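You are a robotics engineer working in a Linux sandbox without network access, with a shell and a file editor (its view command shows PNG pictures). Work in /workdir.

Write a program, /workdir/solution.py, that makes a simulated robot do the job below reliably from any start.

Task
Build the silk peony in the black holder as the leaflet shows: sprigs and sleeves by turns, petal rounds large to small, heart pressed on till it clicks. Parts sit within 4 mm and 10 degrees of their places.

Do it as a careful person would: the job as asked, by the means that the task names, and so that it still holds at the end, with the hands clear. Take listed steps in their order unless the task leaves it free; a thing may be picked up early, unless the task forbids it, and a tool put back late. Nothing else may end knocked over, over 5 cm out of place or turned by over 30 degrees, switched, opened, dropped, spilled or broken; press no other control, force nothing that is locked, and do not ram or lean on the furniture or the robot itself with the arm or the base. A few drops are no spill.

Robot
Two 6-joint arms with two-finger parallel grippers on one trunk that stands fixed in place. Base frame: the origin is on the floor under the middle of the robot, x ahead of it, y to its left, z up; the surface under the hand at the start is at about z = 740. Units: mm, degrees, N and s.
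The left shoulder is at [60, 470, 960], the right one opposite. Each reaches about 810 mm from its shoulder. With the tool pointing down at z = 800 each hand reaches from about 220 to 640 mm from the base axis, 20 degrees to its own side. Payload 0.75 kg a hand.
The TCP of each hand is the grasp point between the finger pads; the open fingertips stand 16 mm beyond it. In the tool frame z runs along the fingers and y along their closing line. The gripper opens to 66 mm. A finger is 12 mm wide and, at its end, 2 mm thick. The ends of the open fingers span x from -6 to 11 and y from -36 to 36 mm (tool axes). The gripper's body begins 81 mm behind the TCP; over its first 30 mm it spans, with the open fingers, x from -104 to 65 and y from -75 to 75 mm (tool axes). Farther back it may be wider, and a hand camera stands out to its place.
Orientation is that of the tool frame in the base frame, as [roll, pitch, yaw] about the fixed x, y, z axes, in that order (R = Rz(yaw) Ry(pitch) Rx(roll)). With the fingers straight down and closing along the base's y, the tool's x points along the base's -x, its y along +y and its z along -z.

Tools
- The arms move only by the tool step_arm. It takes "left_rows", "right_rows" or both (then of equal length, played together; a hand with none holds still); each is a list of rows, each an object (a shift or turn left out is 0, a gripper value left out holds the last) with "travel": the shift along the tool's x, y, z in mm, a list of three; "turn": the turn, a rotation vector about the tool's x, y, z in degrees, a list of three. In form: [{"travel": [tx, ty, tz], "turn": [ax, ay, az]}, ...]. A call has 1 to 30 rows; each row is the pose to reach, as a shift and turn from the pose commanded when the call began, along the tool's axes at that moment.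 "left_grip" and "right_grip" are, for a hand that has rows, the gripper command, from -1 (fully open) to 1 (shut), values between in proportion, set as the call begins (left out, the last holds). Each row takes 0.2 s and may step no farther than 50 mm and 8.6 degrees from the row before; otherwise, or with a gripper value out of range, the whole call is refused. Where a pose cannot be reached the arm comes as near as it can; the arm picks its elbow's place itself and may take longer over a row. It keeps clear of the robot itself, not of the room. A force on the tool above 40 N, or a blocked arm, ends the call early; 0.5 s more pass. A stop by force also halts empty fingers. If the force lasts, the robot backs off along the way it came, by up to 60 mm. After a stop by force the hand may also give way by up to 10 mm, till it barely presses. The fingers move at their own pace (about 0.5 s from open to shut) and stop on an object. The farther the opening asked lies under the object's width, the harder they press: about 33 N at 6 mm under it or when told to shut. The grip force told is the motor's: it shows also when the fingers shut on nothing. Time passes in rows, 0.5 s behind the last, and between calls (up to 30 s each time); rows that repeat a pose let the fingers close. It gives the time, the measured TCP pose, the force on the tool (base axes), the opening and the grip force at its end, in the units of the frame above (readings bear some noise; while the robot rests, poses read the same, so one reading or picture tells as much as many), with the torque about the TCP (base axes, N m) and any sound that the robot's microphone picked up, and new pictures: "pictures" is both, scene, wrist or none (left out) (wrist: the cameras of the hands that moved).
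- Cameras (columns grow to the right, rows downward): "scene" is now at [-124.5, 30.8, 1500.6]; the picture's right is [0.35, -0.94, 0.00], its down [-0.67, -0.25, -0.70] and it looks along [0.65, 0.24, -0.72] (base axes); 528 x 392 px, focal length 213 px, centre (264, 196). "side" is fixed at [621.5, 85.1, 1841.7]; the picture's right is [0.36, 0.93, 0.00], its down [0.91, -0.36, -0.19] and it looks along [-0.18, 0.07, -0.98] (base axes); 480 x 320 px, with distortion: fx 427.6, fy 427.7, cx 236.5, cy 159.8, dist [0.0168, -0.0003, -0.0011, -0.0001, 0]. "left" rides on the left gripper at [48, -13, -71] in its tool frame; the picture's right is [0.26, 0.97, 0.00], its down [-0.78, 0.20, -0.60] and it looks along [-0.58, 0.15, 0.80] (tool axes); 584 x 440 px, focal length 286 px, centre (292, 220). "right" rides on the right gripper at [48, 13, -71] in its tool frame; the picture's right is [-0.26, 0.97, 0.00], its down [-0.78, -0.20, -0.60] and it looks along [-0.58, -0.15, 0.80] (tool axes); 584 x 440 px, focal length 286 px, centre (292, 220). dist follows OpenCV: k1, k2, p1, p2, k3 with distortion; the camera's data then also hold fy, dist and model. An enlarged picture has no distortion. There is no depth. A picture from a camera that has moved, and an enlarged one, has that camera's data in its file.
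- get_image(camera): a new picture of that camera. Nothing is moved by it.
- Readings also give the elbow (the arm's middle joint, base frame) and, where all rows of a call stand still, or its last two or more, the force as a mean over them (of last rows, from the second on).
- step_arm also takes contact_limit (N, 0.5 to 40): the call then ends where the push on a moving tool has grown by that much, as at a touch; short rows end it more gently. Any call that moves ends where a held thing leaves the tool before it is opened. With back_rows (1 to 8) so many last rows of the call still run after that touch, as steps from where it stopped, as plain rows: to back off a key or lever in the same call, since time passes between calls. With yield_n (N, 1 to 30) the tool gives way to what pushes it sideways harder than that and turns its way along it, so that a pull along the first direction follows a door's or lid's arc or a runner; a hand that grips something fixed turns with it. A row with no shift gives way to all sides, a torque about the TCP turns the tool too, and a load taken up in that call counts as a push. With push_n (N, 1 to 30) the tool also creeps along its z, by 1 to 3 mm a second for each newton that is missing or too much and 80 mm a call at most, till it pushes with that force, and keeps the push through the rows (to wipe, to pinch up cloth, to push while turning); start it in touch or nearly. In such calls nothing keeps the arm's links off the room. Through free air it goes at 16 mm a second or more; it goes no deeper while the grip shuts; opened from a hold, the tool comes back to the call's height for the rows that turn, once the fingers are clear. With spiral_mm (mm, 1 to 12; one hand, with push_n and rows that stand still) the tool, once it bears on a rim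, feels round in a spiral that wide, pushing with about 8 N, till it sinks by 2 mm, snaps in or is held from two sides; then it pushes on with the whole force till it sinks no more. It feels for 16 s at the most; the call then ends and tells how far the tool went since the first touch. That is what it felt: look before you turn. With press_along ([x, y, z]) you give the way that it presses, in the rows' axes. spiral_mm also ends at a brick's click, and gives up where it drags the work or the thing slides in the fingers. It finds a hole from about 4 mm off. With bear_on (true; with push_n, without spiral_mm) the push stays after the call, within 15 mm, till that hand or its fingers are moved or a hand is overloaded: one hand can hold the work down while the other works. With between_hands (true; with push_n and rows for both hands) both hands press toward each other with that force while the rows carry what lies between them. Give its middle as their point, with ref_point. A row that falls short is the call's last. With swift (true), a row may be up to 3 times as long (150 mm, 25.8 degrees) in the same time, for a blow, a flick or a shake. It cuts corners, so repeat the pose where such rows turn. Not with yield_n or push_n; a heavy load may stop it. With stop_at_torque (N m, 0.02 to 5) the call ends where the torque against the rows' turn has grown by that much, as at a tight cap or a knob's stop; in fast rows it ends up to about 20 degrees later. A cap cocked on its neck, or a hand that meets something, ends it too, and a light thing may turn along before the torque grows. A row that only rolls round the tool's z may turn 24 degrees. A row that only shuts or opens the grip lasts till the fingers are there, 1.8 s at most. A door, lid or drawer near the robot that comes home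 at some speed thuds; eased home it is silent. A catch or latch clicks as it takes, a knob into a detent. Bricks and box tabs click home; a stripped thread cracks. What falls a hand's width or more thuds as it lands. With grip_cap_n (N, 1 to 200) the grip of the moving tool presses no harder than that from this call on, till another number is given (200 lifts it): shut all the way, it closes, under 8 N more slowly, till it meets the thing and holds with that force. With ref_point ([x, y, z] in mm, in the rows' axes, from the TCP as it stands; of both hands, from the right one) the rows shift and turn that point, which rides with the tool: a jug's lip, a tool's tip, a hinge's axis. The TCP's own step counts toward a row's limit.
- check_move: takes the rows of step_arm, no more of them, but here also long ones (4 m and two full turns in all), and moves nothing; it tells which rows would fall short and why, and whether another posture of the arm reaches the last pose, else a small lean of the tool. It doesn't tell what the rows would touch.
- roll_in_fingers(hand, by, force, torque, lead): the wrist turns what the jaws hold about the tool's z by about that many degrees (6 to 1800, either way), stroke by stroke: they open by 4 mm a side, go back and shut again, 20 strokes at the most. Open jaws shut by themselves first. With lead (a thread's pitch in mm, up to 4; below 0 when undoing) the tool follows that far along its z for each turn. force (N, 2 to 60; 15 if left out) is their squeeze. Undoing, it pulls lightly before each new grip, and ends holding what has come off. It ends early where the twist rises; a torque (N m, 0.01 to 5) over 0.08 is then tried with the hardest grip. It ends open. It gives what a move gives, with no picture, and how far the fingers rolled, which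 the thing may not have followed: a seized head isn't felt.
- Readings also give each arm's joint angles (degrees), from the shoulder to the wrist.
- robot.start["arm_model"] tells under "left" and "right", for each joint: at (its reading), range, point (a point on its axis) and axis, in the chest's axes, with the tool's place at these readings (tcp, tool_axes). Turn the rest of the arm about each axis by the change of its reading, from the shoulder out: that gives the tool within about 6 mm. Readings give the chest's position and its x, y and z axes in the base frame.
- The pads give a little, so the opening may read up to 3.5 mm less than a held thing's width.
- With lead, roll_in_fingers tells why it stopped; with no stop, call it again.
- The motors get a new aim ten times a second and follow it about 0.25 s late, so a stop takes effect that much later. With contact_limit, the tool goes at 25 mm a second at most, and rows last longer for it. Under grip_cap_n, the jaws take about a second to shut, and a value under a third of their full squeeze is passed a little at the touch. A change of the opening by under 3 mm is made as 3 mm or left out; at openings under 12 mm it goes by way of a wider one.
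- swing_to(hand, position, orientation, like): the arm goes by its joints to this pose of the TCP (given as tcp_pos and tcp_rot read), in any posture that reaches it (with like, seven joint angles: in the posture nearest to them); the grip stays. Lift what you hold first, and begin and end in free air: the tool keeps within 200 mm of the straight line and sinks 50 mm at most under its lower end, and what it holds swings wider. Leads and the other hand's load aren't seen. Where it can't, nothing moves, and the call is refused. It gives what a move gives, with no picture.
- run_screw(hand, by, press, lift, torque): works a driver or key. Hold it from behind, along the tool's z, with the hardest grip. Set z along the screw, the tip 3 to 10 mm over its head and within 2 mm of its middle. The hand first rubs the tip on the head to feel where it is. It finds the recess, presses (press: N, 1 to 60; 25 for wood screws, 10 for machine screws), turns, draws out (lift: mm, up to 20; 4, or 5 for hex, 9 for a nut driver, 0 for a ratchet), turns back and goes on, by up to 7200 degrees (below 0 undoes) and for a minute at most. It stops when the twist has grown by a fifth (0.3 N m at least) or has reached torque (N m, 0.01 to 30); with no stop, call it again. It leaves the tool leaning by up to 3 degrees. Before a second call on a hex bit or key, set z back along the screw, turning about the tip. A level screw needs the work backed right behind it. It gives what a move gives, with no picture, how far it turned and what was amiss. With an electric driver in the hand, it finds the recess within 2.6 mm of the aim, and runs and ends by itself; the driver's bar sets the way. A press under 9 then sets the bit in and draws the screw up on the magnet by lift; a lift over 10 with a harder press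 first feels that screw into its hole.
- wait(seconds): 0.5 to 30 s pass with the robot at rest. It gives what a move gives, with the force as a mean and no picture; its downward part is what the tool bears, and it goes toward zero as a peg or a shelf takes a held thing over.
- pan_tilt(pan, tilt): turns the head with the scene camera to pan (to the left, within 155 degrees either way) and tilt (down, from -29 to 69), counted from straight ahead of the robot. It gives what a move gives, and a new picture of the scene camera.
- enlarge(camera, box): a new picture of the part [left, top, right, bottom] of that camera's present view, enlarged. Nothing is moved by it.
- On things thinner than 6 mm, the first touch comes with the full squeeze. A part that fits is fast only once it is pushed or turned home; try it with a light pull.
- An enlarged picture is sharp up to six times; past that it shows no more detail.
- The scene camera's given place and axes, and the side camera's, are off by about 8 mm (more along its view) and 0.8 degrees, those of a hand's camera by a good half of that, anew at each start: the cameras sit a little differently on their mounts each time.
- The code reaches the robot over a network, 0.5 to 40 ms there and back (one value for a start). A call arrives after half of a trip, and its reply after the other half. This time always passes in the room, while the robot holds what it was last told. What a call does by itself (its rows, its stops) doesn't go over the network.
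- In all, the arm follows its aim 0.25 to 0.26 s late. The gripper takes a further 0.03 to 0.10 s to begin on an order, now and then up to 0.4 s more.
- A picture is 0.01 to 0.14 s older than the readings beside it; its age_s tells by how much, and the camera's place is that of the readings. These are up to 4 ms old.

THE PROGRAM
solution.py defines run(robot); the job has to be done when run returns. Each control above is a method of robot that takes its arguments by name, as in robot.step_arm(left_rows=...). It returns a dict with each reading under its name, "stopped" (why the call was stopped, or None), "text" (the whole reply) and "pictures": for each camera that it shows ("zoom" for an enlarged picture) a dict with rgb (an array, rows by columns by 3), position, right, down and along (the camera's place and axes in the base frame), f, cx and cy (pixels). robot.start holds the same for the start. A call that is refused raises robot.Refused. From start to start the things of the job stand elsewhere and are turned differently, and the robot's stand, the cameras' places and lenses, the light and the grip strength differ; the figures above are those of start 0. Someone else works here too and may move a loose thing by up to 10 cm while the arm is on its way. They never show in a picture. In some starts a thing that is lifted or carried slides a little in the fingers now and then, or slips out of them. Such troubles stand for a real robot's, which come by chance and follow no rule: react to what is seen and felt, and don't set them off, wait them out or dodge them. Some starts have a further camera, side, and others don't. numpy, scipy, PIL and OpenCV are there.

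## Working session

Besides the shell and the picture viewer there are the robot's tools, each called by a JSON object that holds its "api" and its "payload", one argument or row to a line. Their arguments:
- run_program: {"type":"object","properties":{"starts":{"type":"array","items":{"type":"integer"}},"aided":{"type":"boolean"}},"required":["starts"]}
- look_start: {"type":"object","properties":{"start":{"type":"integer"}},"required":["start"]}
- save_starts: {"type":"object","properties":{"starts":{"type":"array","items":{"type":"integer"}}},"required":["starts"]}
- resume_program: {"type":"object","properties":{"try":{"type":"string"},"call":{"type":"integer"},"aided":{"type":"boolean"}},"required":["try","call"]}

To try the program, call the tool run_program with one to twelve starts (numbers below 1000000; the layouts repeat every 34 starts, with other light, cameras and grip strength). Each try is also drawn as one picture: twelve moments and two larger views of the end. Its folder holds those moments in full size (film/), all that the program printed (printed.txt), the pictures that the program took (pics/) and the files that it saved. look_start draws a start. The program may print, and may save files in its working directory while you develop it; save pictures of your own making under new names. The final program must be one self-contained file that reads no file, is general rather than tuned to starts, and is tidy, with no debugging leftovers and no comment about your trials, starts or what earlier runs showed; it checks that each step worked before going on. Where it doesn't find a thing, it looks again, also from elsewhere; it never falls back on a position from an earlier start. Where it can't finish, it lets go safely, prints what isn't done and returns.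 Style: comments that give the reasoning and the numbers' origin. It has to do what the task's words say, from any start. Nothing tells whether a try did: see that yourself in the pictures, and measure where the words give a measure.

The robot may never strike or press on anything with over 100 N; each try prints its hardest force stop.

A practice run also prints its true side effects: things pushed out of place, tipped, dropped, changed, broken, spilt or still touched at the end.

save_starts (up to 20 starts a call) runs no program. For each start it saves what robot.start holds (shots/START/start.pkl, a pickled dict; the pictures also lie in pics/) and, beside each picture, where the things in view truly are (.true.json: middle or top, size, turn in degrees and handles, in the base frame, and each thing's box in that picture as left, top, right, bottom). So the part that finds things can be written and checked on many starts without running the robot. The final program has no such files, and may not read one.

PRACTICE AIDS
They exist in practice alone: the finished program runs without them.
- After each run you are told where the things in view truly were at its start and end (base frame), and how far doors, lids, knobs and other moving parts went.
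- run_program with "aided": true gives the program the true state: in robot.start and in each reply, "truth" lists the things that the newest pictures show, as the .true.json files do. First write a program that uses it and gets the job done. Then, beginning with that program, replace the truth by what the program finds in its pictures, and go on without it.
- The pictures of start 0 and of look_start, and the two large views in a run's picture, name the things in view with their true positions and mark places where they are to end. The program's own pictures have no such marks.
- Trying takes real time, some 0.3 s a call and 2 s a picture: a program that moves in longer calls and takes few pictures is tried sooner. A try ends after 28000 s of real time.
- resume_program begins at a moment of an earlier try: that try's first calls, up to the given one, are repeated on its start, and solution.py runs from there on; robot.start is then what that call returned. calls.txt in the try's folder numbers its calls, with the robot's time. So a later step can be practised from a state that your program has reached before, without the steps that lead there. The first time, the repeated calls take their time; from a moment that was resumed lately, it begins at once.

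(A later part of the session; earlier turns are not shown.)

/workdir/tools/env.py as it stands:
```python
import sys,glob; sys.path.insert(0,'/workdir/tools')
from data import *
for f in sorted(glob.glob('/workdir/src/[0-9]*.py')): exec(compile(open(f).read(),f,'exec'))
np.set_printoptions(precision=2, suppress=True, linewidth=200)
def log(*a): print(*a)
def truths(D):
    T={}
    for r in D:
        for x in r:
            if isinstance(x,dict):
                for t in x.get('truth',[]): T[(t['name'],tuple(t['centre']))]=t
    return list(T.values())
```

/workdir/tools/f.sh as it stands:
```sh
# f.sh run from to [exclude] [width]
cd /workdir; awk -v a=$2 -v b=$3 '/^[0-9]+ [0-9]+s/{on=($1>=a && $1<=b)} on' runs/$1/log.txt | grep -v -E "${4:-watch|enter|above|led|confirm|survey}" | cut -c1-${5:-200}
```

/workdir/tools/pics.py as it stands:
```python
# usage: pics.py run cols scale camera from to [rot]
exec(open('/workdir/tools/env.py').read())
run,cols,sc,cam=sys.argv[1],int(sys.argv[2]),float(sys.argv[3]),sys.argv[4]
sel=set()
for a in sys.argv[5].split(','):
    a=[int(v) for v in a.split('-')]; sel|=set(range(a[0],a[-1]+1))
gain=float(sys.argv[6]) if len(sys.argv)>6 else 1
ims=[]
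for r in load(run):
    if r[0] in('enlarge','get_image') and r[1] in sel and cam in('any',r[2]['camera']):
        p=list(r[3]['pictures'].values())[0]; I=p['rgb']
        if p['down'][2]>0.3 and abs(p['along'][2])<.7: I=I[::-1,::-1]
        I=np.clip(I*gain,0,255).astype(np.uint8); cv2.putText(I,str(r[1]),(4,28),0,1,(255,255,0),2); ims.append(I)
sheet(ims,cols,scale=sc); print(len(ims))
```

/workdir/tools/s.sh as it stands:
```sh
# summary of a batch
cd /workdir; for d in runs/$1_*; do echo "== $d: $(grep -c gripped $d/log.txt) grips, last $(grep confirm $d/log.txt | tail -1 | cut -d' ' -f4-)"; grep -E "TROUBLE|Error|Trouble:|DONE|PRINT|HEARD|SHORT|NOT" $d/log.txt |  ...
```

{"api": "run_program", "payload": {
  "starts": [247,250,253,267,256,257,259,260,261,262,264,265]
}}

```text
start 247: the program ran to its end; ended at 1193 s after 995 calls; force stops 0; side effects: none; picture: runs/064_start247/film.png
truly, at the start (base frame, mm): stem holder middle [550.0, 174.0, 760.0], turned 42.0 degrees; flower stem middle [343.0, 249.0, 757.0], turned 174.0 degrees; leaf sprig middle [445.0, -167.0, 746.0], turned 94.0 degrees; stem sleeve middle [337.0, 78.0, 745.0], turned -132.0 degrees; leaf sprig middle [509.0, -131.0, 746.0], turned -92.0 degrees; stem sleeve middle [322.0, -77.0, 751.0], turned -125.0 degrees; leaf sprig middle [624.0, -148.0, 746.0], turned 76.0 degrees; stem sleeve middle [375.0, -167.0, 759.0], turned -139.0 degrees; calyx middle [570.0, -83.0, 746.0], turned 94.0 degrees; petal round middle [776.0, 532.0, 747.0], turned 151.0 degrees; petal round middle [468.0, 388.0, 751.0], turned -78.0 degrees; petal round middle [497.0, 546.0, 754.0], turned -43.0 degrees; petal round middle [617.0, 358.0, 754.0], turned 44.0 degrees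; petal round middle [627.0, 40.0, 753.0], turned 10.0 degrees; petal round middle [450.0, 49.0, 752.0], turned 64.0 degrees; petal round middle [534.0, 0.0, 750.0], turned -96.0 degrees
truly, at the end (base frame, mm): stem holder middle [550.0, 174.0, 760.0], turned 42.0 degrees; flower stem middle [550.0, 174.0, 868.0], turned -68.0 degrees; leaf sprig middle [551.0, 174.0, 818.0], turned 145.0 degrees; stem sleeve middle [550.0, 174.0, 832.0], turned 148.0 degrees; leaf sprig middle [550.0, 173.0, 849.0], turned -7.0 degrees; stem sleeve middle [550.0, 173.0, 863.0], turned -93.0 degrees; leaf sprig middle [551.0, 173.0, 879.0], turned 70.0 degrees; stem sleeve middle [551.0, 174.0, 893.0], turned -101.0 degrees; calyx middle [551.0, 174.0, 910.0], turned 129.0 degrees; petal round middle [800.0, 532.0, 747.0], turned 150.0 degrees; petal round middle [468.0, 388.0, 751.0], turned -78.0 degrees; petal round middle [497.0, 546.0, 754.0], turned -43.0 degrees; petal round middle [617.0, 358.0, 754.0], turned 44.0 degrees; petal round middle [430.0, 160.0, 753.0], turned 14.0 degrees; petal round middle [439.0, 57.0, 752.0], turned 60.0 degrees; petal round middle [534.0, 0.0, 750.0], turned -96.0 degrees

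start 250: the program ran to its end; ended at 1421 s after 1176 calls; force stops 0; side effects: none; picture: runs/064_start250/film.png
truly, at the start (base frame, mm): stem holder middle [432.0, 153.0, 760.0], turned -110.0 degrees; flower stem middle [297.0, 242.0, 757.0], turned -176.0 degrees; leaf sprig middle [393.0, -145.0, 746.0], turned -90.0 degrees; stem sleeve middle [281.0, 32.0, 745.0], turned -90.0 degrees; leaf sprig middle [459.0, -144.0, 746.0], turned -103.0 degrees; stem sleeve middle [268.0, -128.0, 751.0], turned -96.0 degrees; leaf sprig middle [536.0, -131.0, 746.0], turned -81.0 degrees; stem sleeve middle [406.0, -37.0, 751.0], turned 62.0 degrees; calyx middle [427.0, -274.0, 746.0], turned -155.0 degrees; petal round middle [651.0, 478.0, 747.0], turned -158.0 degrees; petal round middle [394.0, 351.0, 751.0], turned 0.0 degrees; petal round middle [406.0, 497.0, 754.0], turned 79.0 degrees; petal round middle [566.0, 300.0, 754.0], turned -70.0 degrees; petal round middle [588.0, 6.0, 753.0], turned -102.0 degrees; petal round middle [394.0, 21.0, 752.0], turned 170.0 degrees; petal round middle [486.0, 28.0, 750.0], turned 159.0 degrees
truly, at the end (base frame, mm): stem holder middle [432.0, 153.0, 760.0], turned -110.0 degrees; flower stem middle [432.0, 153.0, 868.0], turned -18.0 degrees; leaf sprig middle [432.0, 153.0, 818.0], turned -43.0 degrees; stem sleeve middle [432.0, 153.0, 832.0], turned -168.0 degrees; leaf sprig middle [432.0, 153.0, 849.0], turned 33.0 degrees; stem sleeve middle [433.0, 153.0, 893.0], turned -52.0 degrees; leaf sprig middle [432.0, 153.0, 879.0], turned -98.0 degrees; stem sleeve middle [432.0, 154.0, 863.0], turned 115.0 degrees; calyx middle [432.0, 153.0, 910.0], turned -107.0 degrees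; petal round middle [432.0, 153.0, 923.0], turned 161.0 degrees; petal round middle [432.0, 153.0, 935.0], turned 10.0 degrees; petal round middle [432.0, 153.0, 945.0], turned 66.0 degrees; petal round middle [432.0, 152.0, 953.0], turned -93.0 degrees; petal round middle [542.0, 200.0, 753.0], turned -85.0 degrees; petal round middle [388.0, 28.0, 752.0], turned 170.0 degrees; petal round middle [486.0, 28.0, 750.0], turned 159.0 degrees

start 253: the program ran to its end; ended at 1887 s after 1389 calls; force stops 0; side effects: none; picture: runs/064_start253/film.png
truly, at the start (base frame, mm): stem holder middle [537.0, 127.0, 760.0], turned 173.0 degrees; flower stem middle [297.0, 205.0, 757.0], turned -173.0 degrees; leaf sprig middle [388.0, -172.0, 746.0], turned -87.0 degrees; stem sleeve middle [297.0, -75.0, 759.0], turned 157.0 degrees; leaf sprig middle [460.0, -217.0, 746.0], turned -86.0 degrees; stem sleeve middle [309.0, -176.0, 759.0], turned -40.0 degrees; leaf sprig middle [577.0, -174.0, 746.0], turned 113.0 degrees; stem sleeve middle [342.0, -307.0, 751.0], turned 169.0 degrees; calyx middle [471.0, -101.0, 746.0], turned 29.0 degrees; petal round middle [610.0, 448.0, 747.0], turned -33.0 degrees; petal round middle [443.0, 299.0, 751.0], turned -85.0 degrees; petal round middle [417.0, 467.0, 754.0], turned -107.0 degrees; petal round middle [580.0, 288.0, 754.0], turned 91.0 degrees; petal round middle [569.0, -15.0, 753.0], turned 67.0 degrees; petal round middle [388.0, -26.0, 752.0], turned 58.0 degrees; petal round middle [379.0, 56.0, 750.0], turned -37.0 degrees
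truly, at the end (base frame, mm): stem holder middle [537.0, 127.0, 760.0], turned 173.0 degrees; flower stem middle [537.0, 127.0, 868.0], turned -74.0 degrees; leaf sprig middle [537.0, 126.0, 818.0], turned -50.0 degrees; stem sleeve middle [537.0, 127.0, 832.0], turned -166.0 degrees; leaf sprig middle [537.0, 127.0, 849.0], turned 178.0 degrees; stem sleeve middle [536.0, 127.0, 863.0], turned 0.0 degrees; leaf sprig middle [537.0, 127.0, 879.0], turned 83.0 degrees; calyx middle [537.0, 127.0, 910.0], turned -43.0 degrees; petal round middle [537.0, 128.0, 923.0], turned -62.0 degrees; petal round middle [536.0, 127.0, 935.0], turned -67.0 degrees; petal round middle [537.0, 128.0, 945.0], turned -107.0 degrees; petal round middle [537.0, 128.0, 953.0], turned 76.0 degrees; petal round middle [537.0, 127.0, 959.0], turned 60.0 degrees; petal round middle [537.0, 128.0, 965.0], turned 87.0 degrees; petal round middle [537.0, 128.0, 971.0], turned -21.0 degrees; stamen ring middle [537.0, 127.0, 976.0], turned -29.0 degrees

start 267: the program ran to its end; ended at 1848 s after 1291 calls; force stops 0; side effects: none; picture: runs/064_start267/film.png
truly, at the start (base frame, mm): stem holder middle [468.0, 80.0, 760.0], turned -95.0 degrees; flower stem middle [306.0, 141.0, 757.0], turned 180.0 degrees; leaf sprig middle [393.0, -245.0, 746.0], turned -90.0 degrees; stem sleeve middle [371.0, 5.0, 751.0], turned 175.0 degrees; leaf sprig middle [465.0, -259.0, 746.0], turned -81.0 degrees; stem sleeve middle [329.0, -215.0, 759.0], turned -152.0 degrees; leaf sprig middle [546.0, -289.0, 746.0], turned -72.0 degrees; stem sleeve middle [456.0, -361.0, 751.0], turned -15.0 degrees; calyx middle [306.0, -362.0, 746.0], turned -155.0 degrees;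 petal round middle [663.0, 378.0, 747.0], turned -50.0 degrees; petal round middle [423.0, 251.0, 751.0], turned -64.0 degrees; petal round middle [380.0, 411.0, 754.0], turned 64.0 degrees; petal round middle [580.0, 211.0, 754.0], turned -108.0 degrees; petal round middle [602.0, -22.0, 753.0], turned 77.0 degrees; petal round middle [404.0, -59.0, 752.0], turned 174.0 degrees; petal round middle [566.0, 78.0, 750.0], turned -149.0 degrees
truly, at the end (base frame, mm): stem holder middle [468.0, 80.0, 760.0], turned -95.0 degrees; flower stem middle [468.0, 80.0, 868.0], turned -82.0 degrees; leaf sprig middle [468.0, 80.0, 818.0], turned -45.0 degrees; stem sleeve middle [468.0, 80.0, 832.0], turned -162.0 degrees; leaf sprig middle [468.0, 80.0, 849.0], turned -173.0 degrees; stem sleeve middle [468.0, 80.0, 863.0], turned 129.0 degrees; leaf sprig middle [468.0, 81.0, 879.0], turned 78.0 degrees; stem sleeve middle [467.0, 81.0, 893.0], turned 47.0 degrees; calyx middle [468.0, 80.0, 910.0], turned -152.0 degrees; petal round middle [467.0, 81.0, 923.0], turned -81.0 degrees; petal round middle [467.0, 80.0, 935.0], turned -63.0 degrees; petal round middle [468.0, 80.0, 945.0], turned 73.0 degrees; petal round middle [468.0, 80.0, 953.0], turned -123.0 degrees; petal round middle [468.0, 81.0, 959.0], turned 107.0 degrees; petal round middle [468.0, 80.0, 965.0], turned 141.0 degrees; petal round middle [468.0, 80.0, 971.0], turned -45.0 degrees

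start 256: the program ran to its end; ended at 1985 s after 1439 calls; force stops 0; side effects: none; picture: runs/064_start256/film.png
truly, at the start (base frame, mm): stem holder middle [408.0, 72.0, 760.0], turned 80.0 degrees; flower stem middle [307.0, 204.0, 757.0], turned 180.0 degrees; leaf sprig middle [390.0, -256.0, 746.0], turned -102.0 degrees; stem sleeve middle [320.0, 3.0, 751.0], turned -168.0 degrees; leaf sprig middle [459.0, -245.0, 746.0], turned -90.0 degrees; stem sleeve middle [355.0, -153.0, 751.0], turned 152.0 degrees; leaf sprig middle [538.0, -237.0, 746.0], turned -94.0 degrees; stem sleeve middle [409.0, -377.0, 751.0], turned 100.0 degrees; calyx middle [527.0, -354.0, 746.0], turned 55.0 degrees; petal round middle [629.0, 406.0, 747.0], turned -20.0 degrees; petal round middle [421.0, 240.0, 751.0], turned -69.0 degrees; petal round middle [387.0, 409.0, 754.0], turned -6.0 degrees; petal round middle [601.0, 182.0, 754.0], turned 62.0 degrees; petal round middle [534.0, 33.0, 753.0], turned 145.0 degrees; petal round middle [402.0, -92.0, 752.0], turned 31.0 degrees; petal round middle [489.0, -77.0, 750.0], turned -108.0 degrees
truly, at the end (base frame, mm): stem holder middle [407.0, 72.0, 760.0], turned 80.0 degrees; flower stem middle [408.0, 72.0, 868.0], turned -87.0 degrees; leaf sprig middle [408.0, 72.0, 818.0], turned -85.0 degrees; stem sleeve middle [408.0, 72.0, 832.0], turned -160.0 degrees; leaf sprig middle [407.0, 72.0, 849.0], turned 135.0 degrees; stem sleeve middle [407.0, 72.0, 863.0], turned 151.0 degrees; leaf sprig middle [408.0, 72.0, 879.0], turned -139.0 degrees; stem sleeve middle [408.0, 72.0, 893.0], turned 51.0 degrees; calyx middle [408.0, 72.0, 910.0], turned 6.0 degrees; petal round middle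 [408.0, 73.0, 923.0], turned -65.0 degrees; petal round middle [408.0, 72.0, 935.0], turned -86.0 degrees; petal round middle [409.0, 72.0, 945.0], turned -14.0 degrees; petal round middle [407.0, 73.0, 953.0], turned -20.0 degrees; petal round middle [408.0, 72.0, 959.0], turned 54.0 degrees; petal round middle [408.0, 72.0, 965.0], turned 29.0 degrees; petal round middle [408.0, 73.0, 971.0], turned -166.0 degrees

start 257: the program ran to its end; ended at 2705 s after 2255 calls; force stops 1, the hardest at 40 N; side effects: none; picture: runs/064_start257/film.png
truly, at the start (base frame, mm): stem holder middle [411.0, 140.0, 760.0], turned 101.0 degrees; flower stem middle [308.0, 264.0, 757.0], turned 179.0 degrees; leaf sprig middle [409.0, -158.0, 746.0], turned -90.0 degrees; stem sleeve middle [271.0, 146.0, 751.0], turned -22.0 degrees; leaf sprig middle [464.0, -156.0, 746.0], turned -96.0 degrees; stem sleeve middle [314.0, -50.0, 759.0], turned -90.0 degrees; leaf sprig middle [527.0, -124.0, 746.0], turned -85.0 degrees; stem sleeve middle [356.0, -204.0, 751.0], turned 167.0 degrees; calyx middle [592.0, 95.0, 746.0], turned -76.0 degrees; petal round middle [650.0, 431.0, 747.0], turned -99.0 degrees; petal round middle [443.0, 335.0, 751.0], turned -39.0 degrees; petal round middle [351.0, 506.0, 754.0], turned -8.0 degrees; petal round middle [582.0, 282.0, 754.0], turned 3.0 degrees; petal round middle [589.0, 8.0, 753.0], turned -3.0 degrees; petal round middle [393.0, 0.0, 752.0], turned 127.0 degrees; petal round middle [494.0, 37.0, 750.0], turned 67.0 degrees
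truly, at the end (base frame, mm): stem holder middle [411.0, 140.0, 760.0], turned 101.0 degrees; flower stem middle [411.0, 140.0, 868.0], turned -97.0 degrees; leaf sprig middle [411.0, 139.0, 818.0], turned -92.0 degrees; stem sleeve middle [411.0, 139.0, 832.0], turned 32.0 degrees; leaf sprig middle [411.0, 140.0, 849.0], turned -18.0 degrees; stem sleeve middle [411.0, 140.0, 863.0], turned -69.0 degrees; leaf sprig middle [411.0, 140.0, 879.0], turned -160.0 degrees; stem sleeve middle [411.0, 139.0, 893.0], turned 174.0 degrees; calyx middle [412.0, 139.0, 910.0], turned -66.0 degrees; petal round middle [411.0, 140.0, 923.0], turned -141.0 degrees; petal round middle [412.0, 140.0, 935.0], turned -66.0 degrees; petal round middle [411.0, 139.0, 945.0], turned -18.0 degrees; petal round middle [411.0, 139.0, 953.0], turned -21.0 degrees; petal round middle [411.0, 139.0, 960.0], turned -146.0 degrees; petal round middle [411.0, 139.0, 965.0], turned 64.0 degrees; petal round middle [411.0, 139.0, 971.0], turned 62.0 degrees

start 259: the program ran to its end; ended at 1915 s after 1410 calls; force stops 0; side effects: none; picture: runs/064_start259/film.png
truly, at the start (base frame, mm): stem holder middle [490.0, 196.0, 760.0], turned -102.0 degrees; flower stem middle [342.0, 254.0, 757.0], turned 176.0 degrees; leaf sprig middle [432.0, -104.0, 746.0], turned -86.0 degrees; stem sleeve middle [398.0, 112.0, 751.0], turned -144.0 degrees; leaf sprig middle [495.0, -130.0, 746.0], turned -91.0 degrees; stem sleeve middle [402.0, -53.0, 745.0], turned -105.0 degrees; leaf sprig middle [598.0, -111.0, 746.0], turned 124.0 degrees; stem sleeve middle [441.0, -275.0, 751.0], turned -160.0 degrees; calyx middle [548.0, -301.0, 746.0], turned -45.0 degrees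; petal round middle [620.0, 468.0, 747.0], turned -94.0 degrees; petal round middle [463.0, 345.0, 751.0], turned -65.0 degrees; petal round middle [412.0, 492.0, 754.0], turned 174.0 degrees; petal round middle [607.0, 332.0, 754.0], turned 148.0 degrees; petal round middle [624.0, 9.0, 753.0], turned -2.0 degrees; petal round middle [436.0, 24.0, 752.0], turned -91.0 degrees; petal round middle [529.0, 64.0, 750.0], turned 150.0 degrees
truly, at the end (base frame, mm): stem holder middle [490.0, 196.0, 760.0], turned -102.0 degrees; flower stem middle [490.0, 197.0, 868.0], turned -70.0 degrees; leaf sprig middle [490.0, 197.0, 818.0], turned -72.0 degrees; stem sleeve middle [489.0, 196.0, 832.0], turned -128.0 degrees; leaf sprig middle [490.0, 196.0, 849.0], turned 2.0 degrees; stem sleeve middle [490.0, 197.0, 863.0], turned 96.0 degrees; leaf sprig middle [490.0, 196.0, 879.0], turned -127.0 degrees; calyx middle [490.0, 196.0, 910.0], turned -6.0 degrees; petal round middle [490.0, 196.0, 923.0], turned -126.0 degrees; petal round middle [490.0, 196.0, 935.0], turned -79.0 degrees; petal round middle [490.0, 196.0, 945.0], turned 172.0 degrees; petal round middle [491.0, 196.0, 953.0], turned 145.0 degrees; petal round middle [490.0, 196.0, 959.0], turned -26.0 degrees; petal round middle [490.0, 196.0, 965.0], turned -71.0 degrees; petal round middle [490.0, 196.0, 971.0], turned 152.0 degrees; stamen ring middle [490.0, 196.0, 976.0], turned 125.0 degrees

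start 260: the program ran to its end; ended at 1678 s after 1202 calls; force stops 0; side effects: none; picture: runs/064_start260/film.png
truly, at the start (base frame, mm): stem holder middle [501.0, 142.0, 760.0], turned -81.0 degrees; flower stem middle [358.0, 202.0, 757.0], turned 180.0 degrees; leaf sprig middle [450.0, -138.0, 746.0], turned -89.0 degrees; stem sleeve middle [411.0, -58.0, 751.0], turned 152.0 degrees; leaf sprig middle [514.0, -154.0, 746.0], turned -85.0 degrees; stem sleeve middle [404.0, -107.0, 751.0], turned 179.0 degrees; leaf sprig middle [605.0, -195.0, 746.0], turned 55.0 degrees; stem sleeve middle [405.0, -248.0, 751.0], turned -49.0 degrees; calyx middle [453.0, -321.0, 746.0], turned 95.0 degrees; petal round middle [751.0, 465.0, 747.0], turned 52.0 degrees; petal round middle [497.0, 308.0, 751.0], turned -73.0 degrees; petal round middle [385.0, 462.0, 754.0], turned 131.0 degrees; petal round middle [663.0, 191.0, 754.0], turned 11.0 degrees; petal round middle [631.0, 9.0, 753.0], turned 117.0 degrees; petal round middle [444.0, 26.0, 752.0], turned -35.0 degrees; petal round middle [533.0, -1.0, 750.0], turned 142.0 degrees
truly, at the end (base frame, mm): stem holder middle [501.0, 143.0, 760.0], turned -81.0 degrees; flower stem middle [501.0, 143.0, 868.0], turned -76.0 degrees; leaf sprig middle [502.0, 143.0, 818.0], turned -34.0 degrees; stem sleeve middle [501.0, 143.0, 832.0], turned 168.0 degrees; leaf sprig middle [501.0, 143.0, 849.0], turned -169.0 degrees; stem sleeve middle [501.0, 143.0, 863.0], turned -153.0 degrees; leaf sprig middle [502.0, 143.0, 879.0], turned 68.0 degrees; stem sleeve middle [502.0, 142.0, 893.0], turned -15.0 degrees; calyx middle [501.0, 143.0, 910.0], turned 140.0 degrees; petal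 round middle [501.0, 143.0, 923.0], turned 18.0 degrees; petal round middle [501.0, 142.0, 935.0], turned -94.0 degrees; petal round middle [501.0, 142.0, 945.0], turned 124.0 degrees; petal round middle [501.0, 142.0, 953.0], turned 36.0 degrees; petal round middle [501.0, 142.0, 959.0], turned -132.0 degrees; petal round middle [501.0, 143.0, 965.0], turned -82.0 degrees; petal round middle [501.0, 142.0, 971.0], turned 112.0 degrees

start 261: the program ran to its end; ended at 1582 s after 1099 calls; force stops 0; side effects: none; picture: runs/064_start261/film.png
truly, at the start (base frame, mm): stem holder middle [505.0, 105.0, 760.0], turned -100.0 degrees; flower stem middle [326.0, 201.0, 757.0], turned -179.0 degrees; leaf sprig middle [376.0, -182.0, 746.0], turned -96.0 degrees; stem sleeve middle [418.0, 81.0, 751.0], turned -54.0 degrees; leaf sprig middle [473.0, -124.0, 746.0], turned -90.0 degrees; stem sleeve middle [326.0, 61.0, 751.0], turned 1.0 degrees; leaf sprig middle [600.0, -145.0, 746.0], turned -64.0 degrees; stem sleeve middle [337.0, -328.0, 751.0], turned -154.0 degrees; calyx middle [405.0, -103.0, 746.0], turned 19.0 degrees; petal round middle [612.0, 434.0, 747.0], turned -128.0 degrees; petal round middle [440.0, 260.0, 751.0], turned -89.0 degrees; petal round middle [427.0, 413.0, 754.0], turned 146.0 degrees; petal round middle [609.0, 231.0, 754.0], turned -95.0 degrees; petal round middle [591.0, -20.0, 753.0], turned -173.0 degrees; petal round middle [390.0, 23.0, 752.0], turned 172.0 degrees; petal round middle [498.0, -3.0, 750.0], turned 79.0 degrees
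truly, at the end (base frame, mm): stem holder middle [579.0, 69.0, 760.0], turned -109.0 degrees; flower stem middle [579.0, 69.0, 868.0], turned -75.0 degrees; leaf sprig middle [580.0, 69.0, 818.0], turned -49.0 degrees; stem sleeve middle [579.0, 69.0, 863.0], turned -21.0 degrees; leaf sprig middle [580.0, 69.0, 849.0], turned 179.0 degrees; stem sleeve middle [579.0, 69.0, 832.0], turned 31.0 degrees; leaf sprig middle [579.0, 69.0, 879.0], turned -97.0 degrees; stem sleeve middle [579.0, 69.0, 893.0], turned -72.0 degrees; calyx middle [580.0, 69.0, 910.0], turned 50.0 degrees; petal round middle [580.0, 69.0, 923.0], turned -148.0 degrees; petal round middle [580.0, 69.0, 935.0], turned -82.0 degrees; petal round middle [579.0, 69.0, 945.0], turned 153.0 degrees; petal round middle [579.0, 69.0, 953.0], turned -108.0 degrees; petal round middle [579.0, 69.0, 959.0], turned -54.0 degrees; petal round middle [579.0, 69.0, 965.0], turned -145.0 degrees; petal round middle [579.0, 69.0, 971.0], turned 43.0 degrees

start 262: the program ran to its end; ended at 1514 s after 1101 calls; force stops 0; side effects: none; picture: runs/064_start262/film.png
truly, at the start (base frame, mm): stem holder middle [520.0, 218.0, 760.0], turned -84.0 degrees; flower stem middle [339.0, 311.0, 757.0], turned 174.0 degrees; leaf sprig middle [443.0, -95.0, 746.0], turned -90.0 degrees; stem sleeve middle [352.0, 58.0, 759.0], turned -175.0 degrees; leaf sprig middle [516.0, -70.0, 746.0], turned -92.0 degrees; stem sleeve middle [306.0, 74.0, 751.0], turned 94.0 degrees; leaf sprig middle [633.0, -80.0, 746.0], turned -99.0 degrees; stem sleeve middle [390.0, -220.0, 751.0], turned -106.0 degrees; calyx middle [427.0, 26.0, 746.0], turned -109.0 degrees; petal round middle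 [559.0, 554.0, 747.0], turned -90.0 degrees; petal round middle [474.0, 367.0, 751.0], turned -64.0 degrees; petal round middle [418.0, 591.0, 754.0], turned -146.0 degrees; petal round middle [648.0, 313.0, 754.0], turned 75.0 degrees; petal round middle [650.0, 113.0, 753.0], turned 62.0 degrees; petal round middle [438.0, 105.0, 752.0], turned 116.0 degrees; petal round middle [544.0, 119.0, 750.0], turned 88.0 degrees
truly, at the end (base frame, mm): stem holder middle [520.0, 218.0, 760.0], turned -84.0 degrees; flower stem middle [520.0, 218.0, 868.0], turned -67.0 degrees; leaf sprig middle [520.0, 218.0, 818.0], turned -47.0 degrees; stem sleeve middle [520.0, 218.0, 863.0], turned -142.0 degrees; leaf sprig middle [520.0, 218.0, 849.0], turned 8.0 degrees; stem sleeve middle [520.0, 218.0, 832.0], turned 123.0 degrees; leaf sprig middle [520.0, 218.0, 879.0], turned -109.0 degrees; stem sleeve middle [520.0, 218.0, 893.0], turned -65.0 degrees; calyx middle [520.0, 218.0, 910.0], turned -95.0 degrees; petal round middle [519.0, 218.0, 923.0], turned -127.0 degrees; petal round middle [520.0, 217.0, 935.0], turned -79.0 degrees; petal round middle [519.0, 218.0, 945.0], turned -180.0 degrees; petal round middle [519.0, 218.0, 953.0], turned 125.0 degrees; petal round middle [519.0, 218.0, 959.0], turned 121.0 degrees; petal round middle [519.0, 218.0, 965.0], turned 86.0 degrees; petal round middle [520.0, 218.0, 971.0], turned 35.0 degrees

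start 264: the program ran to its end; ended at 1675 s after 1258 calls; force stops 0; side effects: none; picture: runs/064_start264/film.png
truly, at the start (base frame, mm): stem holder middle [482.0, 143.0, 760.0], turned 142.0 degrees; flower stem middle [343.0, 214.0, 757.0], turned -176.0 degrees; leaf sprig middle [453.0, -197.0, 746.0], turned -90.0 degrees; stem sleeve middle [416.0, 37.0, 751.0], turned 164.0 degrees; leaf sprig middle [517.0, -196.0, 746.0], turned -84.0 degrees; stem sleeve middle [381.0, -126.0, 745.0], turned 98.0 degrees; leaf sprig middle [611.0, -236.0, 746.0], turned -87.0 degrees; stem sleeve middle [458.0, -306.0, 751.0], turned 13.0 degrees; calyx middle [515.0, -328.0, 746.0], turned -9.0 degrees; petal round middle [703.0, 444.0, 747.0], turned -2.0 degrees; petal round middle [455.0, 328.0, 751.0], turned -3.0 degrees; petal round middle [492.0, 463.0, 754.0], turned -74.0 degrees; petal round middle [602.0, 305.0, 754.0], turned -173.0 degrees; petal round middle [612.0, -51.0, 753.0], turned -173.0 degrees; petal round middle [440.0, -44.0, 752.0], turned -98.0 degrees; petal round middle [518.0, -27.0, 750.0], turned 62.0 degrees
truly, at the end (base frame, mm): stem holder middle [482.0, 143.0, 760.0], turned 142.0 degrees; flower stem middle [482.0, 143.0, 868.0], turned -72.0 degrees; leaf sprig middle [483.0, 142.0, 818.0], turned -39.0 degrees; stem sleeve middle [482.0, 143.0, 832.0], turned 174.0 degrees; leaf sprig middle [483.0, 142.0, 849.0], turned -157.0 degrees; stem sleeve middle [482.0, 142.0, 863.0], turned -85.0 degrees; leaf sprig middle [482.0, 143.0, 879.0], turned -114.0 degrees; stem sleeve middle [483.0, 142.0, 893.0], turned 41.0 degrees; calyx middle [483.0, 143.0, 910.0], turned 44.0 degrees;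 petal round middle [482.0, 143.0, 923.0], turned -37.0 degrees; petal round middle [483.0, 143.0, 935.0], turned -18.0 degrees; petal round middle [482.0, 143.0, 945.0], turned -109.0 degrees; petal round middle [482.0, 143.0, 953.0], turned 165.0 degrees; petal round middle [482.0, 142.0, 959.0], turned 168.0 degrees; petal round middle [482.0, 143.0, 965.0], turned -79.0 degrees; petal round middle [518.0, -27.0, 750.0], turned 63.0 degrees

start 265: the program ran to its end; ended at 1844 s after 1368 calls; force stops 0; side effects: none; picture: runs/064_start265/film.png
truly, at the start (base frame, mm): stem holder middle [415.0, 90.0, 760.0], turned -119.0 degrees; flower stem middle [289.0, 149.0, 757.0], turned 173.0 degrees; leaf sprig middle [385.0, -286.0, 746.0], turned -97.0 degrees; stem sleeve middle [415.0, -29.0, 751.0], turned 8.0 degrees; leaf sprig middle [447.0, -248.0, 746.0], turned -88.0 degrees; leaf sprig middle [504.0, -279.0, 746.0], turned -93.0 degrees; stem sleeve middle [320.0, -363.0, 751.0], turned 113.0 degrees; calyx middle [555.0, -177.0, 746.0], turned 63.0 degrees; petal round middle [664.0, 416.0, 747.0], turned -18.0 degrees; petal round middle [421.0, 241.0, 751.0], turned -88.0 degrees; petal round middle [508.0, 399.0, 754.0], turned -179.0 degrees; petal round middle [543.0, 174.0, 754.0], turned -3.0 degrees; petal round middle [555.0, 0.0, 753.0], turned 9.0 degrees; petal round middle [392.0, -116.0, 752.0], turned 67.0 degrees; petal round middle [521.0, -88.0, 750.0], turned 1.0 degrees; stamen ring middle [689.0, -251.0, 748.0], turned -61.0 degrees
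truly, at the end (base frame, mm): stem holder middle [415.0, 90.0, 760.0], turned -119.0 degrees; flower stem middle [415.0, 90.0, 868.0], turned -87.0 degrees; leaf sprig middle [415.0, 90.0, 849.0], turned -172.0 degrees; stem sleeve middle [415.0, 89.0, 832.0], turned -28.0 degrees; leaf sprig middle [416.0, 89.0, 818.0], turned -55.0 degrees; stem sleeve middle [415.0, 90.0, 863.0], turned -103.0 degrees; leaf sprig middle [415.0, 90.0, 879.0], turned -121.0 degrees; stem sleeve middle [416.0, 90.0, 893.0], turned 64.0 degrees; calyx middle [415.0, 90.0, 910.0], turned 23.0 degrees; petal round middle [415.0, 90.0, 923.0], turned -64.0 degrees; petal round middle [415.0, 90.0, 935.0], turned -109.0 degrees; petal round middle [415.0, 90.0, 945.0], turned 149.0 degrees; petal round middle [415.0, 90.0, 953.0], turned 40.0 degrees; petal round middle [415.0, 90.0, 959.0], turned 41.0 degrees; petal round middle [415.0, 90.0, 965.0], turned 58.0 degrees; petal round middle [415.0, 90.0, 971.0], turned -64.0 degrees
```

```bash
cd /workdir; sh tools/s.sh 064 16 140 | grep -v thud; grep -h sagged runs/064*/log.txt | wc -l;  grep -h sagged runs/064*/log.txt | grep -c False
```

```text
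== runs/064_start247: 18 grips, last ('calyx', 0) 19.0
98 158s TROUBLE the 70 mm petal round is not where it was, or stands on its head
166 240s TROUBLE the 70 mm petal round is not where it was, or stands on its head
807 1092s TROUBLE the 122 mm petal round was not gripped
839 1121s TROUBLE the 122 mm petal round was not gripped
855 1130s TROUBLE the 122 mm petal round cannot be reached
869 1137s TROUBLE the 122 mm petal round cannot be reached
883 1143s TROUBLE the 122 mm petal round cannot be reached
897 1150s TROUBLE the 122 mm petal round cannot be reached
911 1156s TROUBLE the 122 mm petal round cannot be reached
925 1163s TROUBLE the 122 mm petal round cannot be reached
939 1169s TROUBLE the 122 mm petal round cannot be reached
953 1176s TROUBLE the 122 mm petal round cannot be reached
967 1181s TROUBLE the 122 mm petal round cannot be reached
981 1187s TROUBLE the 122 mm petal round cannot be reached
995 1193s PRINT Not finished: the 122 mm petal round cannot be reached. Still to go on: 122 mm petal round, 112 mm petal round, 98 mm petal 
== runs/064_start250: 18 grips, last ('round', 84) 12.5
198 301s TROUBLE the sprig is not where it was, or stands on its head
436 624s TROUBLE the sleeve is not where it was, or stands on its head
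946 1278s TROUBLE the 84 mm petal round did not go in
1008 1347s TROUBLE the 70 mm petal round cannot be reached
1022 1351s TROUBLE the 70 mm petal round cannot be reached
1036 1357s TROUBLE the 70 mm petal round cannot be reached
1050 1364s TROUBLE the 70 mm petal round cannot be reached
1064 1370s TROUBLE the 70 mm petal round cannot be reached
1078 1376s TROUBLE the 70 mm petal round cannot be reached
1092 1383s TROUBLE the 70 mm petal round cannot be reached
1106 1389s TROUBLE the 70 mm petal round cannot be reached
1120 1395s TROUBLE the 70 mm petal round cannot be reached
1134 1402s TROUBLE the 70 mm petal round cannot be reached
1148 1408s TROUBLE the 70 mm petal round cannot be reached
1162 1414s TROUBLE the 70 mm petal round cannot be reached
1176 1421s PRINT Not finished: the 70 mm petal round cannot be reached. Still to go on: 70 mm petal round, 56 mm petal round, 42 mm petal ro
== runs/064_start253: 29 grips, last ('heart', 0) 18.5
258 401s TROUBLE the underside of the sleeve is not in sight
283 435s TROUBLE the underside of the sleeve is not in sight
710 1008s TROUBLE the underside of the calyx is not in sight
735 1041s TROUBLE the underside of the calyx is not in sight
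774 1086s TROUBLE the calyx was not gripped
1383 1874s HEARD ['heard: snap']
1389 1887s PRINT The peony is built, and its heart has clicked home.
== runs/064_start256: 31 grips, last ('heart', 0) 19.5
312 476s TROUBLE the sprig did not go in
712 1008s TROUBLE the sleeve did not go in
1082 1497s TROUBLE the underside of the 70 mm petal round is not in sight
1107 1533s TROUBLE the underside of the 70 mm petal round is not in sight
1433 1972s HEARD ['heard: snap']
1439 1985s PRINT The peony is built, and its heart has clicked home.
== runs/064_start257: 35 grips, last ('stamen', 0) 20.0
1155 1550s TROUBLE the heart did not click
1246 1646s TROUBLE the heart did not click
1355 1754s TROUBLE the heart did not click
1455 1857s TROUBLE the heart did not click
1550 1957s TROUBLE the heart did not click
1632 2046s SHORT 1 []
1632 2046s TROUBLE the left arm stopped short: stopped in row 1 (left hand): the force on the tool passed its limit at 40 N (the readings ar
1730 2148s TROUBLE the heart did not click
1821 2244s TROUBLE the heart did not click
1924 2351s TROUBLE the heart did not click
2029 2460s TROUBLE the heart did not click
2123 2560s TROUBLE the heart did not click
2227 2667s TROUBLE the heart did not click
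2255 2705s PRINT Not finished: the heart did not click. Still to go on: heart
== runs/064_start259: 28 grips, last ('heart', 0) 18.5
1159 1637s TROUBLE the heart did not click
1232 1717s TROUBLE the heart did not go in
1329 1816s TROUBLE the heart did not click
1404 1901s HEARD ['heard: snap']
1410 1915s PRINT The peony is built, and its heart has clicked home.
== runs/064_start260: 26 grips, last ('heart', 0) 19.0
626 905s SHORT 11 []
626 905s TROUBLE the right arm stopped short: stopped in row 5 (right hand): the held thing left the tool; the commanded pose is now the mea
1196 1665s HEARD ['heard: snap']
1202 1678s PRINT The peony is built, and its heart has clicked home.
== runs/064_start261: 22 grips, last ('heart', 0) 19.0
116 200s TROUBLE the place for the stem is not in sight
919 1353s TROUBLE the 42 mm petal round is not where it was, or stands on its head
939 1375s TROUBLE the 42 mm petal round is not where it was, or stands on its head
1093 1568s HEARD ['heard: snap']
1099 1582s PRINT The peony is built, and its heart has clicked home.
== runs/064_start262: 24 grips, last ('heart', 0) 19.0
186 280s TROUBLE the sprig was not gripped
1095 1502s HEARD ['heard: snap']
1101 1514s PRINT The peony is built, and its heart has clicked home.
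== runs/064_start264: 21 grips, last ('round', 70) 0.0
128 198s TROUBLE the sprig is not where it was, or stands on its head
1009 1397s TROUBLE the 42 mm petal round is not where it was, or stands on its head
1031 1422s TROUBLE the 42 mm petal round is not where it was, or stands on its head
1052 1447s TROUBLE the 42 mm petal round is not where it was, or stands on its head
1073 1470s TROUBLE the 42 mm petal round is not where it was, or stands on its head
1094 1494s TROUBLE the 42 mm petal round is not where it was, or stands on its head
1115 1518s TROUBLE the 42 mm petal round is not where it was, or stands on its head
1136 1542s TROUBLE the 42 mm petal round is not where it was, or stands on its head
1157 1565s TROUBLE the 42 mm petal round is not where it was, or stands on its head
1179 1592s TROUBLE the 42 mm petal round is not where it was, or stands on its head
1200 1616s TROUBLE the 42 mm petal round is not where it was, or stands on its head
1222 1641s TROUBLE the 42 mm petal round is not where it was, or stands on its head
1243 1665s TROUBLE the 42 mm petal round is not where it was, or stands on its head
1258 1675s PRINT Not finished: the 42 mm petal round is not where it was, or stands on its head. Still to go on: 42 mm petal round, stamen, 
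== runs/064_start265: 26 grips, last ('round', 56) 6.5
74 133s TROUBLE the 70 mm petal round is not where it was, or stands on its head
1133 1577s TROUBLE the stamen was not gripped
1153 1600s TROUBLE the stamen cannot be reached
1173 1625s TROUBLE the stamen cannot be reached
1193 1648s TROUBLE the stamen cannot be reached
1213 1671s TROUBLE the stamen cannot be reached
1233 1694s TROUBLE the stamen cannot be reached
1253 1717s TROUBLE the stamen cannot be reached
1273 1740s TROUBLE the stamen cannot be reached
1293 1763s TROUBLE the stamen cannot be reached
1313 1787s TROUBLE the stamen cannot be reached
1333 1809s TROUBLE the stamen cannot be reached
1353 1832s TROUBLE the stamen cannot be reached
1368 1844s PRINT Not finished: the stamen cannot be reached. Still to go on: stamen, heart
== runs/064_start267: 28 grips, last ('heart', 0) 20.0
1040 1515s TROUBLE the underside of the 42 mm petal round is not in sight
1065 1552s TROUBLE the underside of the 42 mm petal round is not in sight
1285 1835s HEARD ['heard: snap']
1291 1848s PRINT The peony is built, and its heart has clicked home.
13
0
```

```bash
cd /workdir; sh tools/f.sh 064_start264 985 1055 "opened|watch|press|enter" 230; python3 tools/pics.py 064_start264 6 0.55 right 1000-1100; cp view/a.png view/b.png; sh tools/f.sh 064_start261 910 970 "opened|watch|press|enter|survey" 230;
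```

```text
995 1378s above 7 [ 0.11  0.1  -1.11]
999 1381s led 15.451852758417274 [ 0.42 -0.5  14.1 ]
1001 1382s travel left [-12.49 -29.76 114.55   0.76  83.7   -4.03] 1
1003 1386s confirm ('round', 56) 14.5
1004 1387s travel left [ 64.25  65.37  28.43 -40.2   66.53  69.58] 2
1009 1397s TROUBLE the 42 mm petal round is not where it was, or stands on its head
1012 1400s travel left [-12.49 -29.76 114.55   0.76  83.7   -4.03] 2
1017 1409s confirm ('round', 70) 0.0
1025 1409s survey [('42 mm petal round', [513.0, -25.0, 747.0]), ('stamen', [611.0, -120.0, 747.0]), ('heart', [338.0, -186.0, 756.0]), ('holder', [477.0, 145.0, 780.0])] 1
1026 1412s travel left [ 64.17  65.79  27.6  -40.09  66.83  69.27] 2
1031 1422s TROUBLE the 42 mm petal round is not where it was, or stands on its head
1034 1425s travel left [-12.49 -29.76 114.55   0.76  83.7   -4.03] 2
1038 1432s confirm ('round', 70) 0.0
1046 1432s survey [('42 mm petal round', [513.0, -25.0, 747.0]), ('stamen', [611.0, -120.0, 747.0]), ('heart', [338.0, -186.0, 756.0]), ('holder', [477.0, 145.0, 780.0])] 1
1047 1437s travel left [ 64.17  65.79  27.6  -40.09  66.83  69.27] 2
1052 1447s TROUBLE the 42 mm petal round is not where it was, or stands on its head
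1055 1449s travel left [-12.49 -29.76 114.55   0.76  83.7   -4.03] 2
910 1339s led 15.823963651841495 [ 1.2   0.51 22.65]
912 1341s travel left [-12.65 -29.75 114.87  -0.68  86.82  -6.54] 1
914 1345s confirm ('round', 56) 14.0
915 1346s travel left [ 55.4   30.35  96.01 -58.25  31.74  79.29] 1
919 1353s TROUBLE the 42 mm petal round is not where it was, or stands on its head
922 1357s travel left [-12.65 -29.75 114.87  -0.68  86.82  -6.54] 3
926 1364s confirm ('round', 70) 5.0
935 1368s travel left [ 55.4   30.35  96.01 -58.25  31.74  79.29] 1
939 1375s TROUBLE the 42 mm petal round is not where it was, or stands on its head
942 1378s travel left [-12.65 -29.75 114.87  -0.68  86.82  -6.54] 3
946 1385s confirm ('round', 70) 5.0
955 1389s travel left [ 61.2   35.52  86.35 -54.31  48.45  89.19] 1
959 1396s inspect 42 mm petal round [496.52  -7.31 750.56] [-3.07  0.67  3.06] 0.3878619564873509
965 1402s down [ 0.52 -0.25 -0.42] [-0.21  0.19  0.09] [3.1 5.4 5.6 4.8 5.  5.9]
966 1404s gripped 42 mm petal round 39.8 -2.396076919954524 43 [-0.68 -0.   -0.73] [16.85  0.   19.54]
967 1406s travel left [37.56 32.17 51.08 -0.84 55.71 -4.09] 2Traceback (most recent call last):
  File "/workdir/tools/pics.py", line 14, in <module>
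    sheet(ims,cols,scale=sc); print(len(ims))
    ~~~~~^^^^^^^^^^^^^^^^^^^
  File "/workdir/tools/data.py", line 15, in sheet
    h=max(i.shape[0] for i in ims)+2; w=max(i.shape[1] for i in ims)+2
      ~~~^^^^^^^^^^^^^^^^^^^^^^^^^
ValueError: max() iterable argument is empty
```

View /workdir/view/b.png

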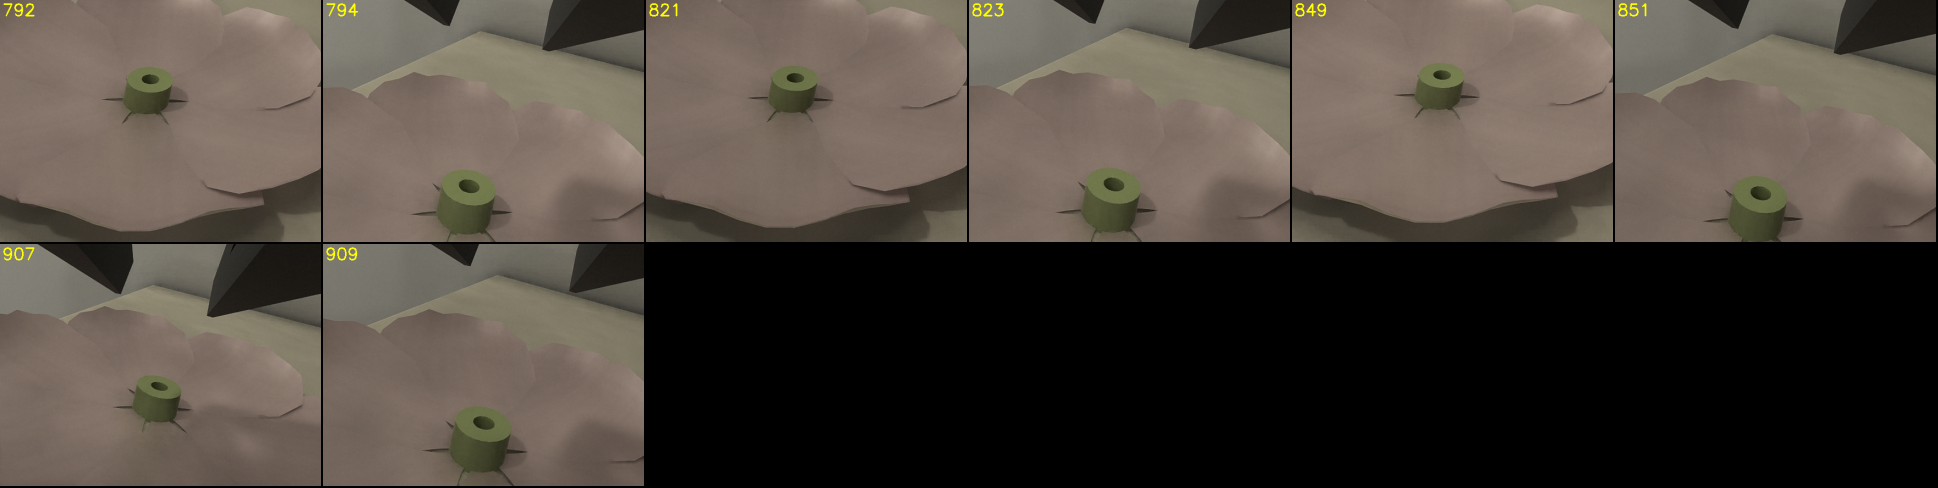

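```bash
cd /workdir; python3 tools/pics.py 064_start264 6 0.5 left 1000-1055 1.5; cp view/a.png /tmp/1.png; python3 tools/pics.py 064_start261 6 0.5 left 915-960 1.5; cp view/a.png /tmp/2.png; python3 tools/pics.py 064_start267 6 0.5 right 1035-1100 1.5; cp view/a.png /tmp/3.png;  python3 tools/pics.py 064_start256 6 0.5 right 1076-1150 1.5; cp view/a.png /tmp/4.png; python3 tools/pics.py 064_start253 6 0.5 right 250-330 1.5; cp view/a.png /tmp/5.png; python3 tools/pics.py 064_start253 6 0.5 right 700-830 1.5; cp view/a.png /tmp/6.png; cat > tools/stack.py <<'E'
import sys,cv2,numpy as np
I=[cv2.imread(f) for f in sys.argv[1:]]; w=max(i.shape[1] for i in I)
cv2.imwrite('/workdir/view/a.png',np.vstack([np.pad(i,((0,0),(0,w-i.shape[1]),(0,0))) for i in I]))
E
python3 tools/stack.py /tmp/[1-6].png
```

```text
6
6
4
4
5
6
```

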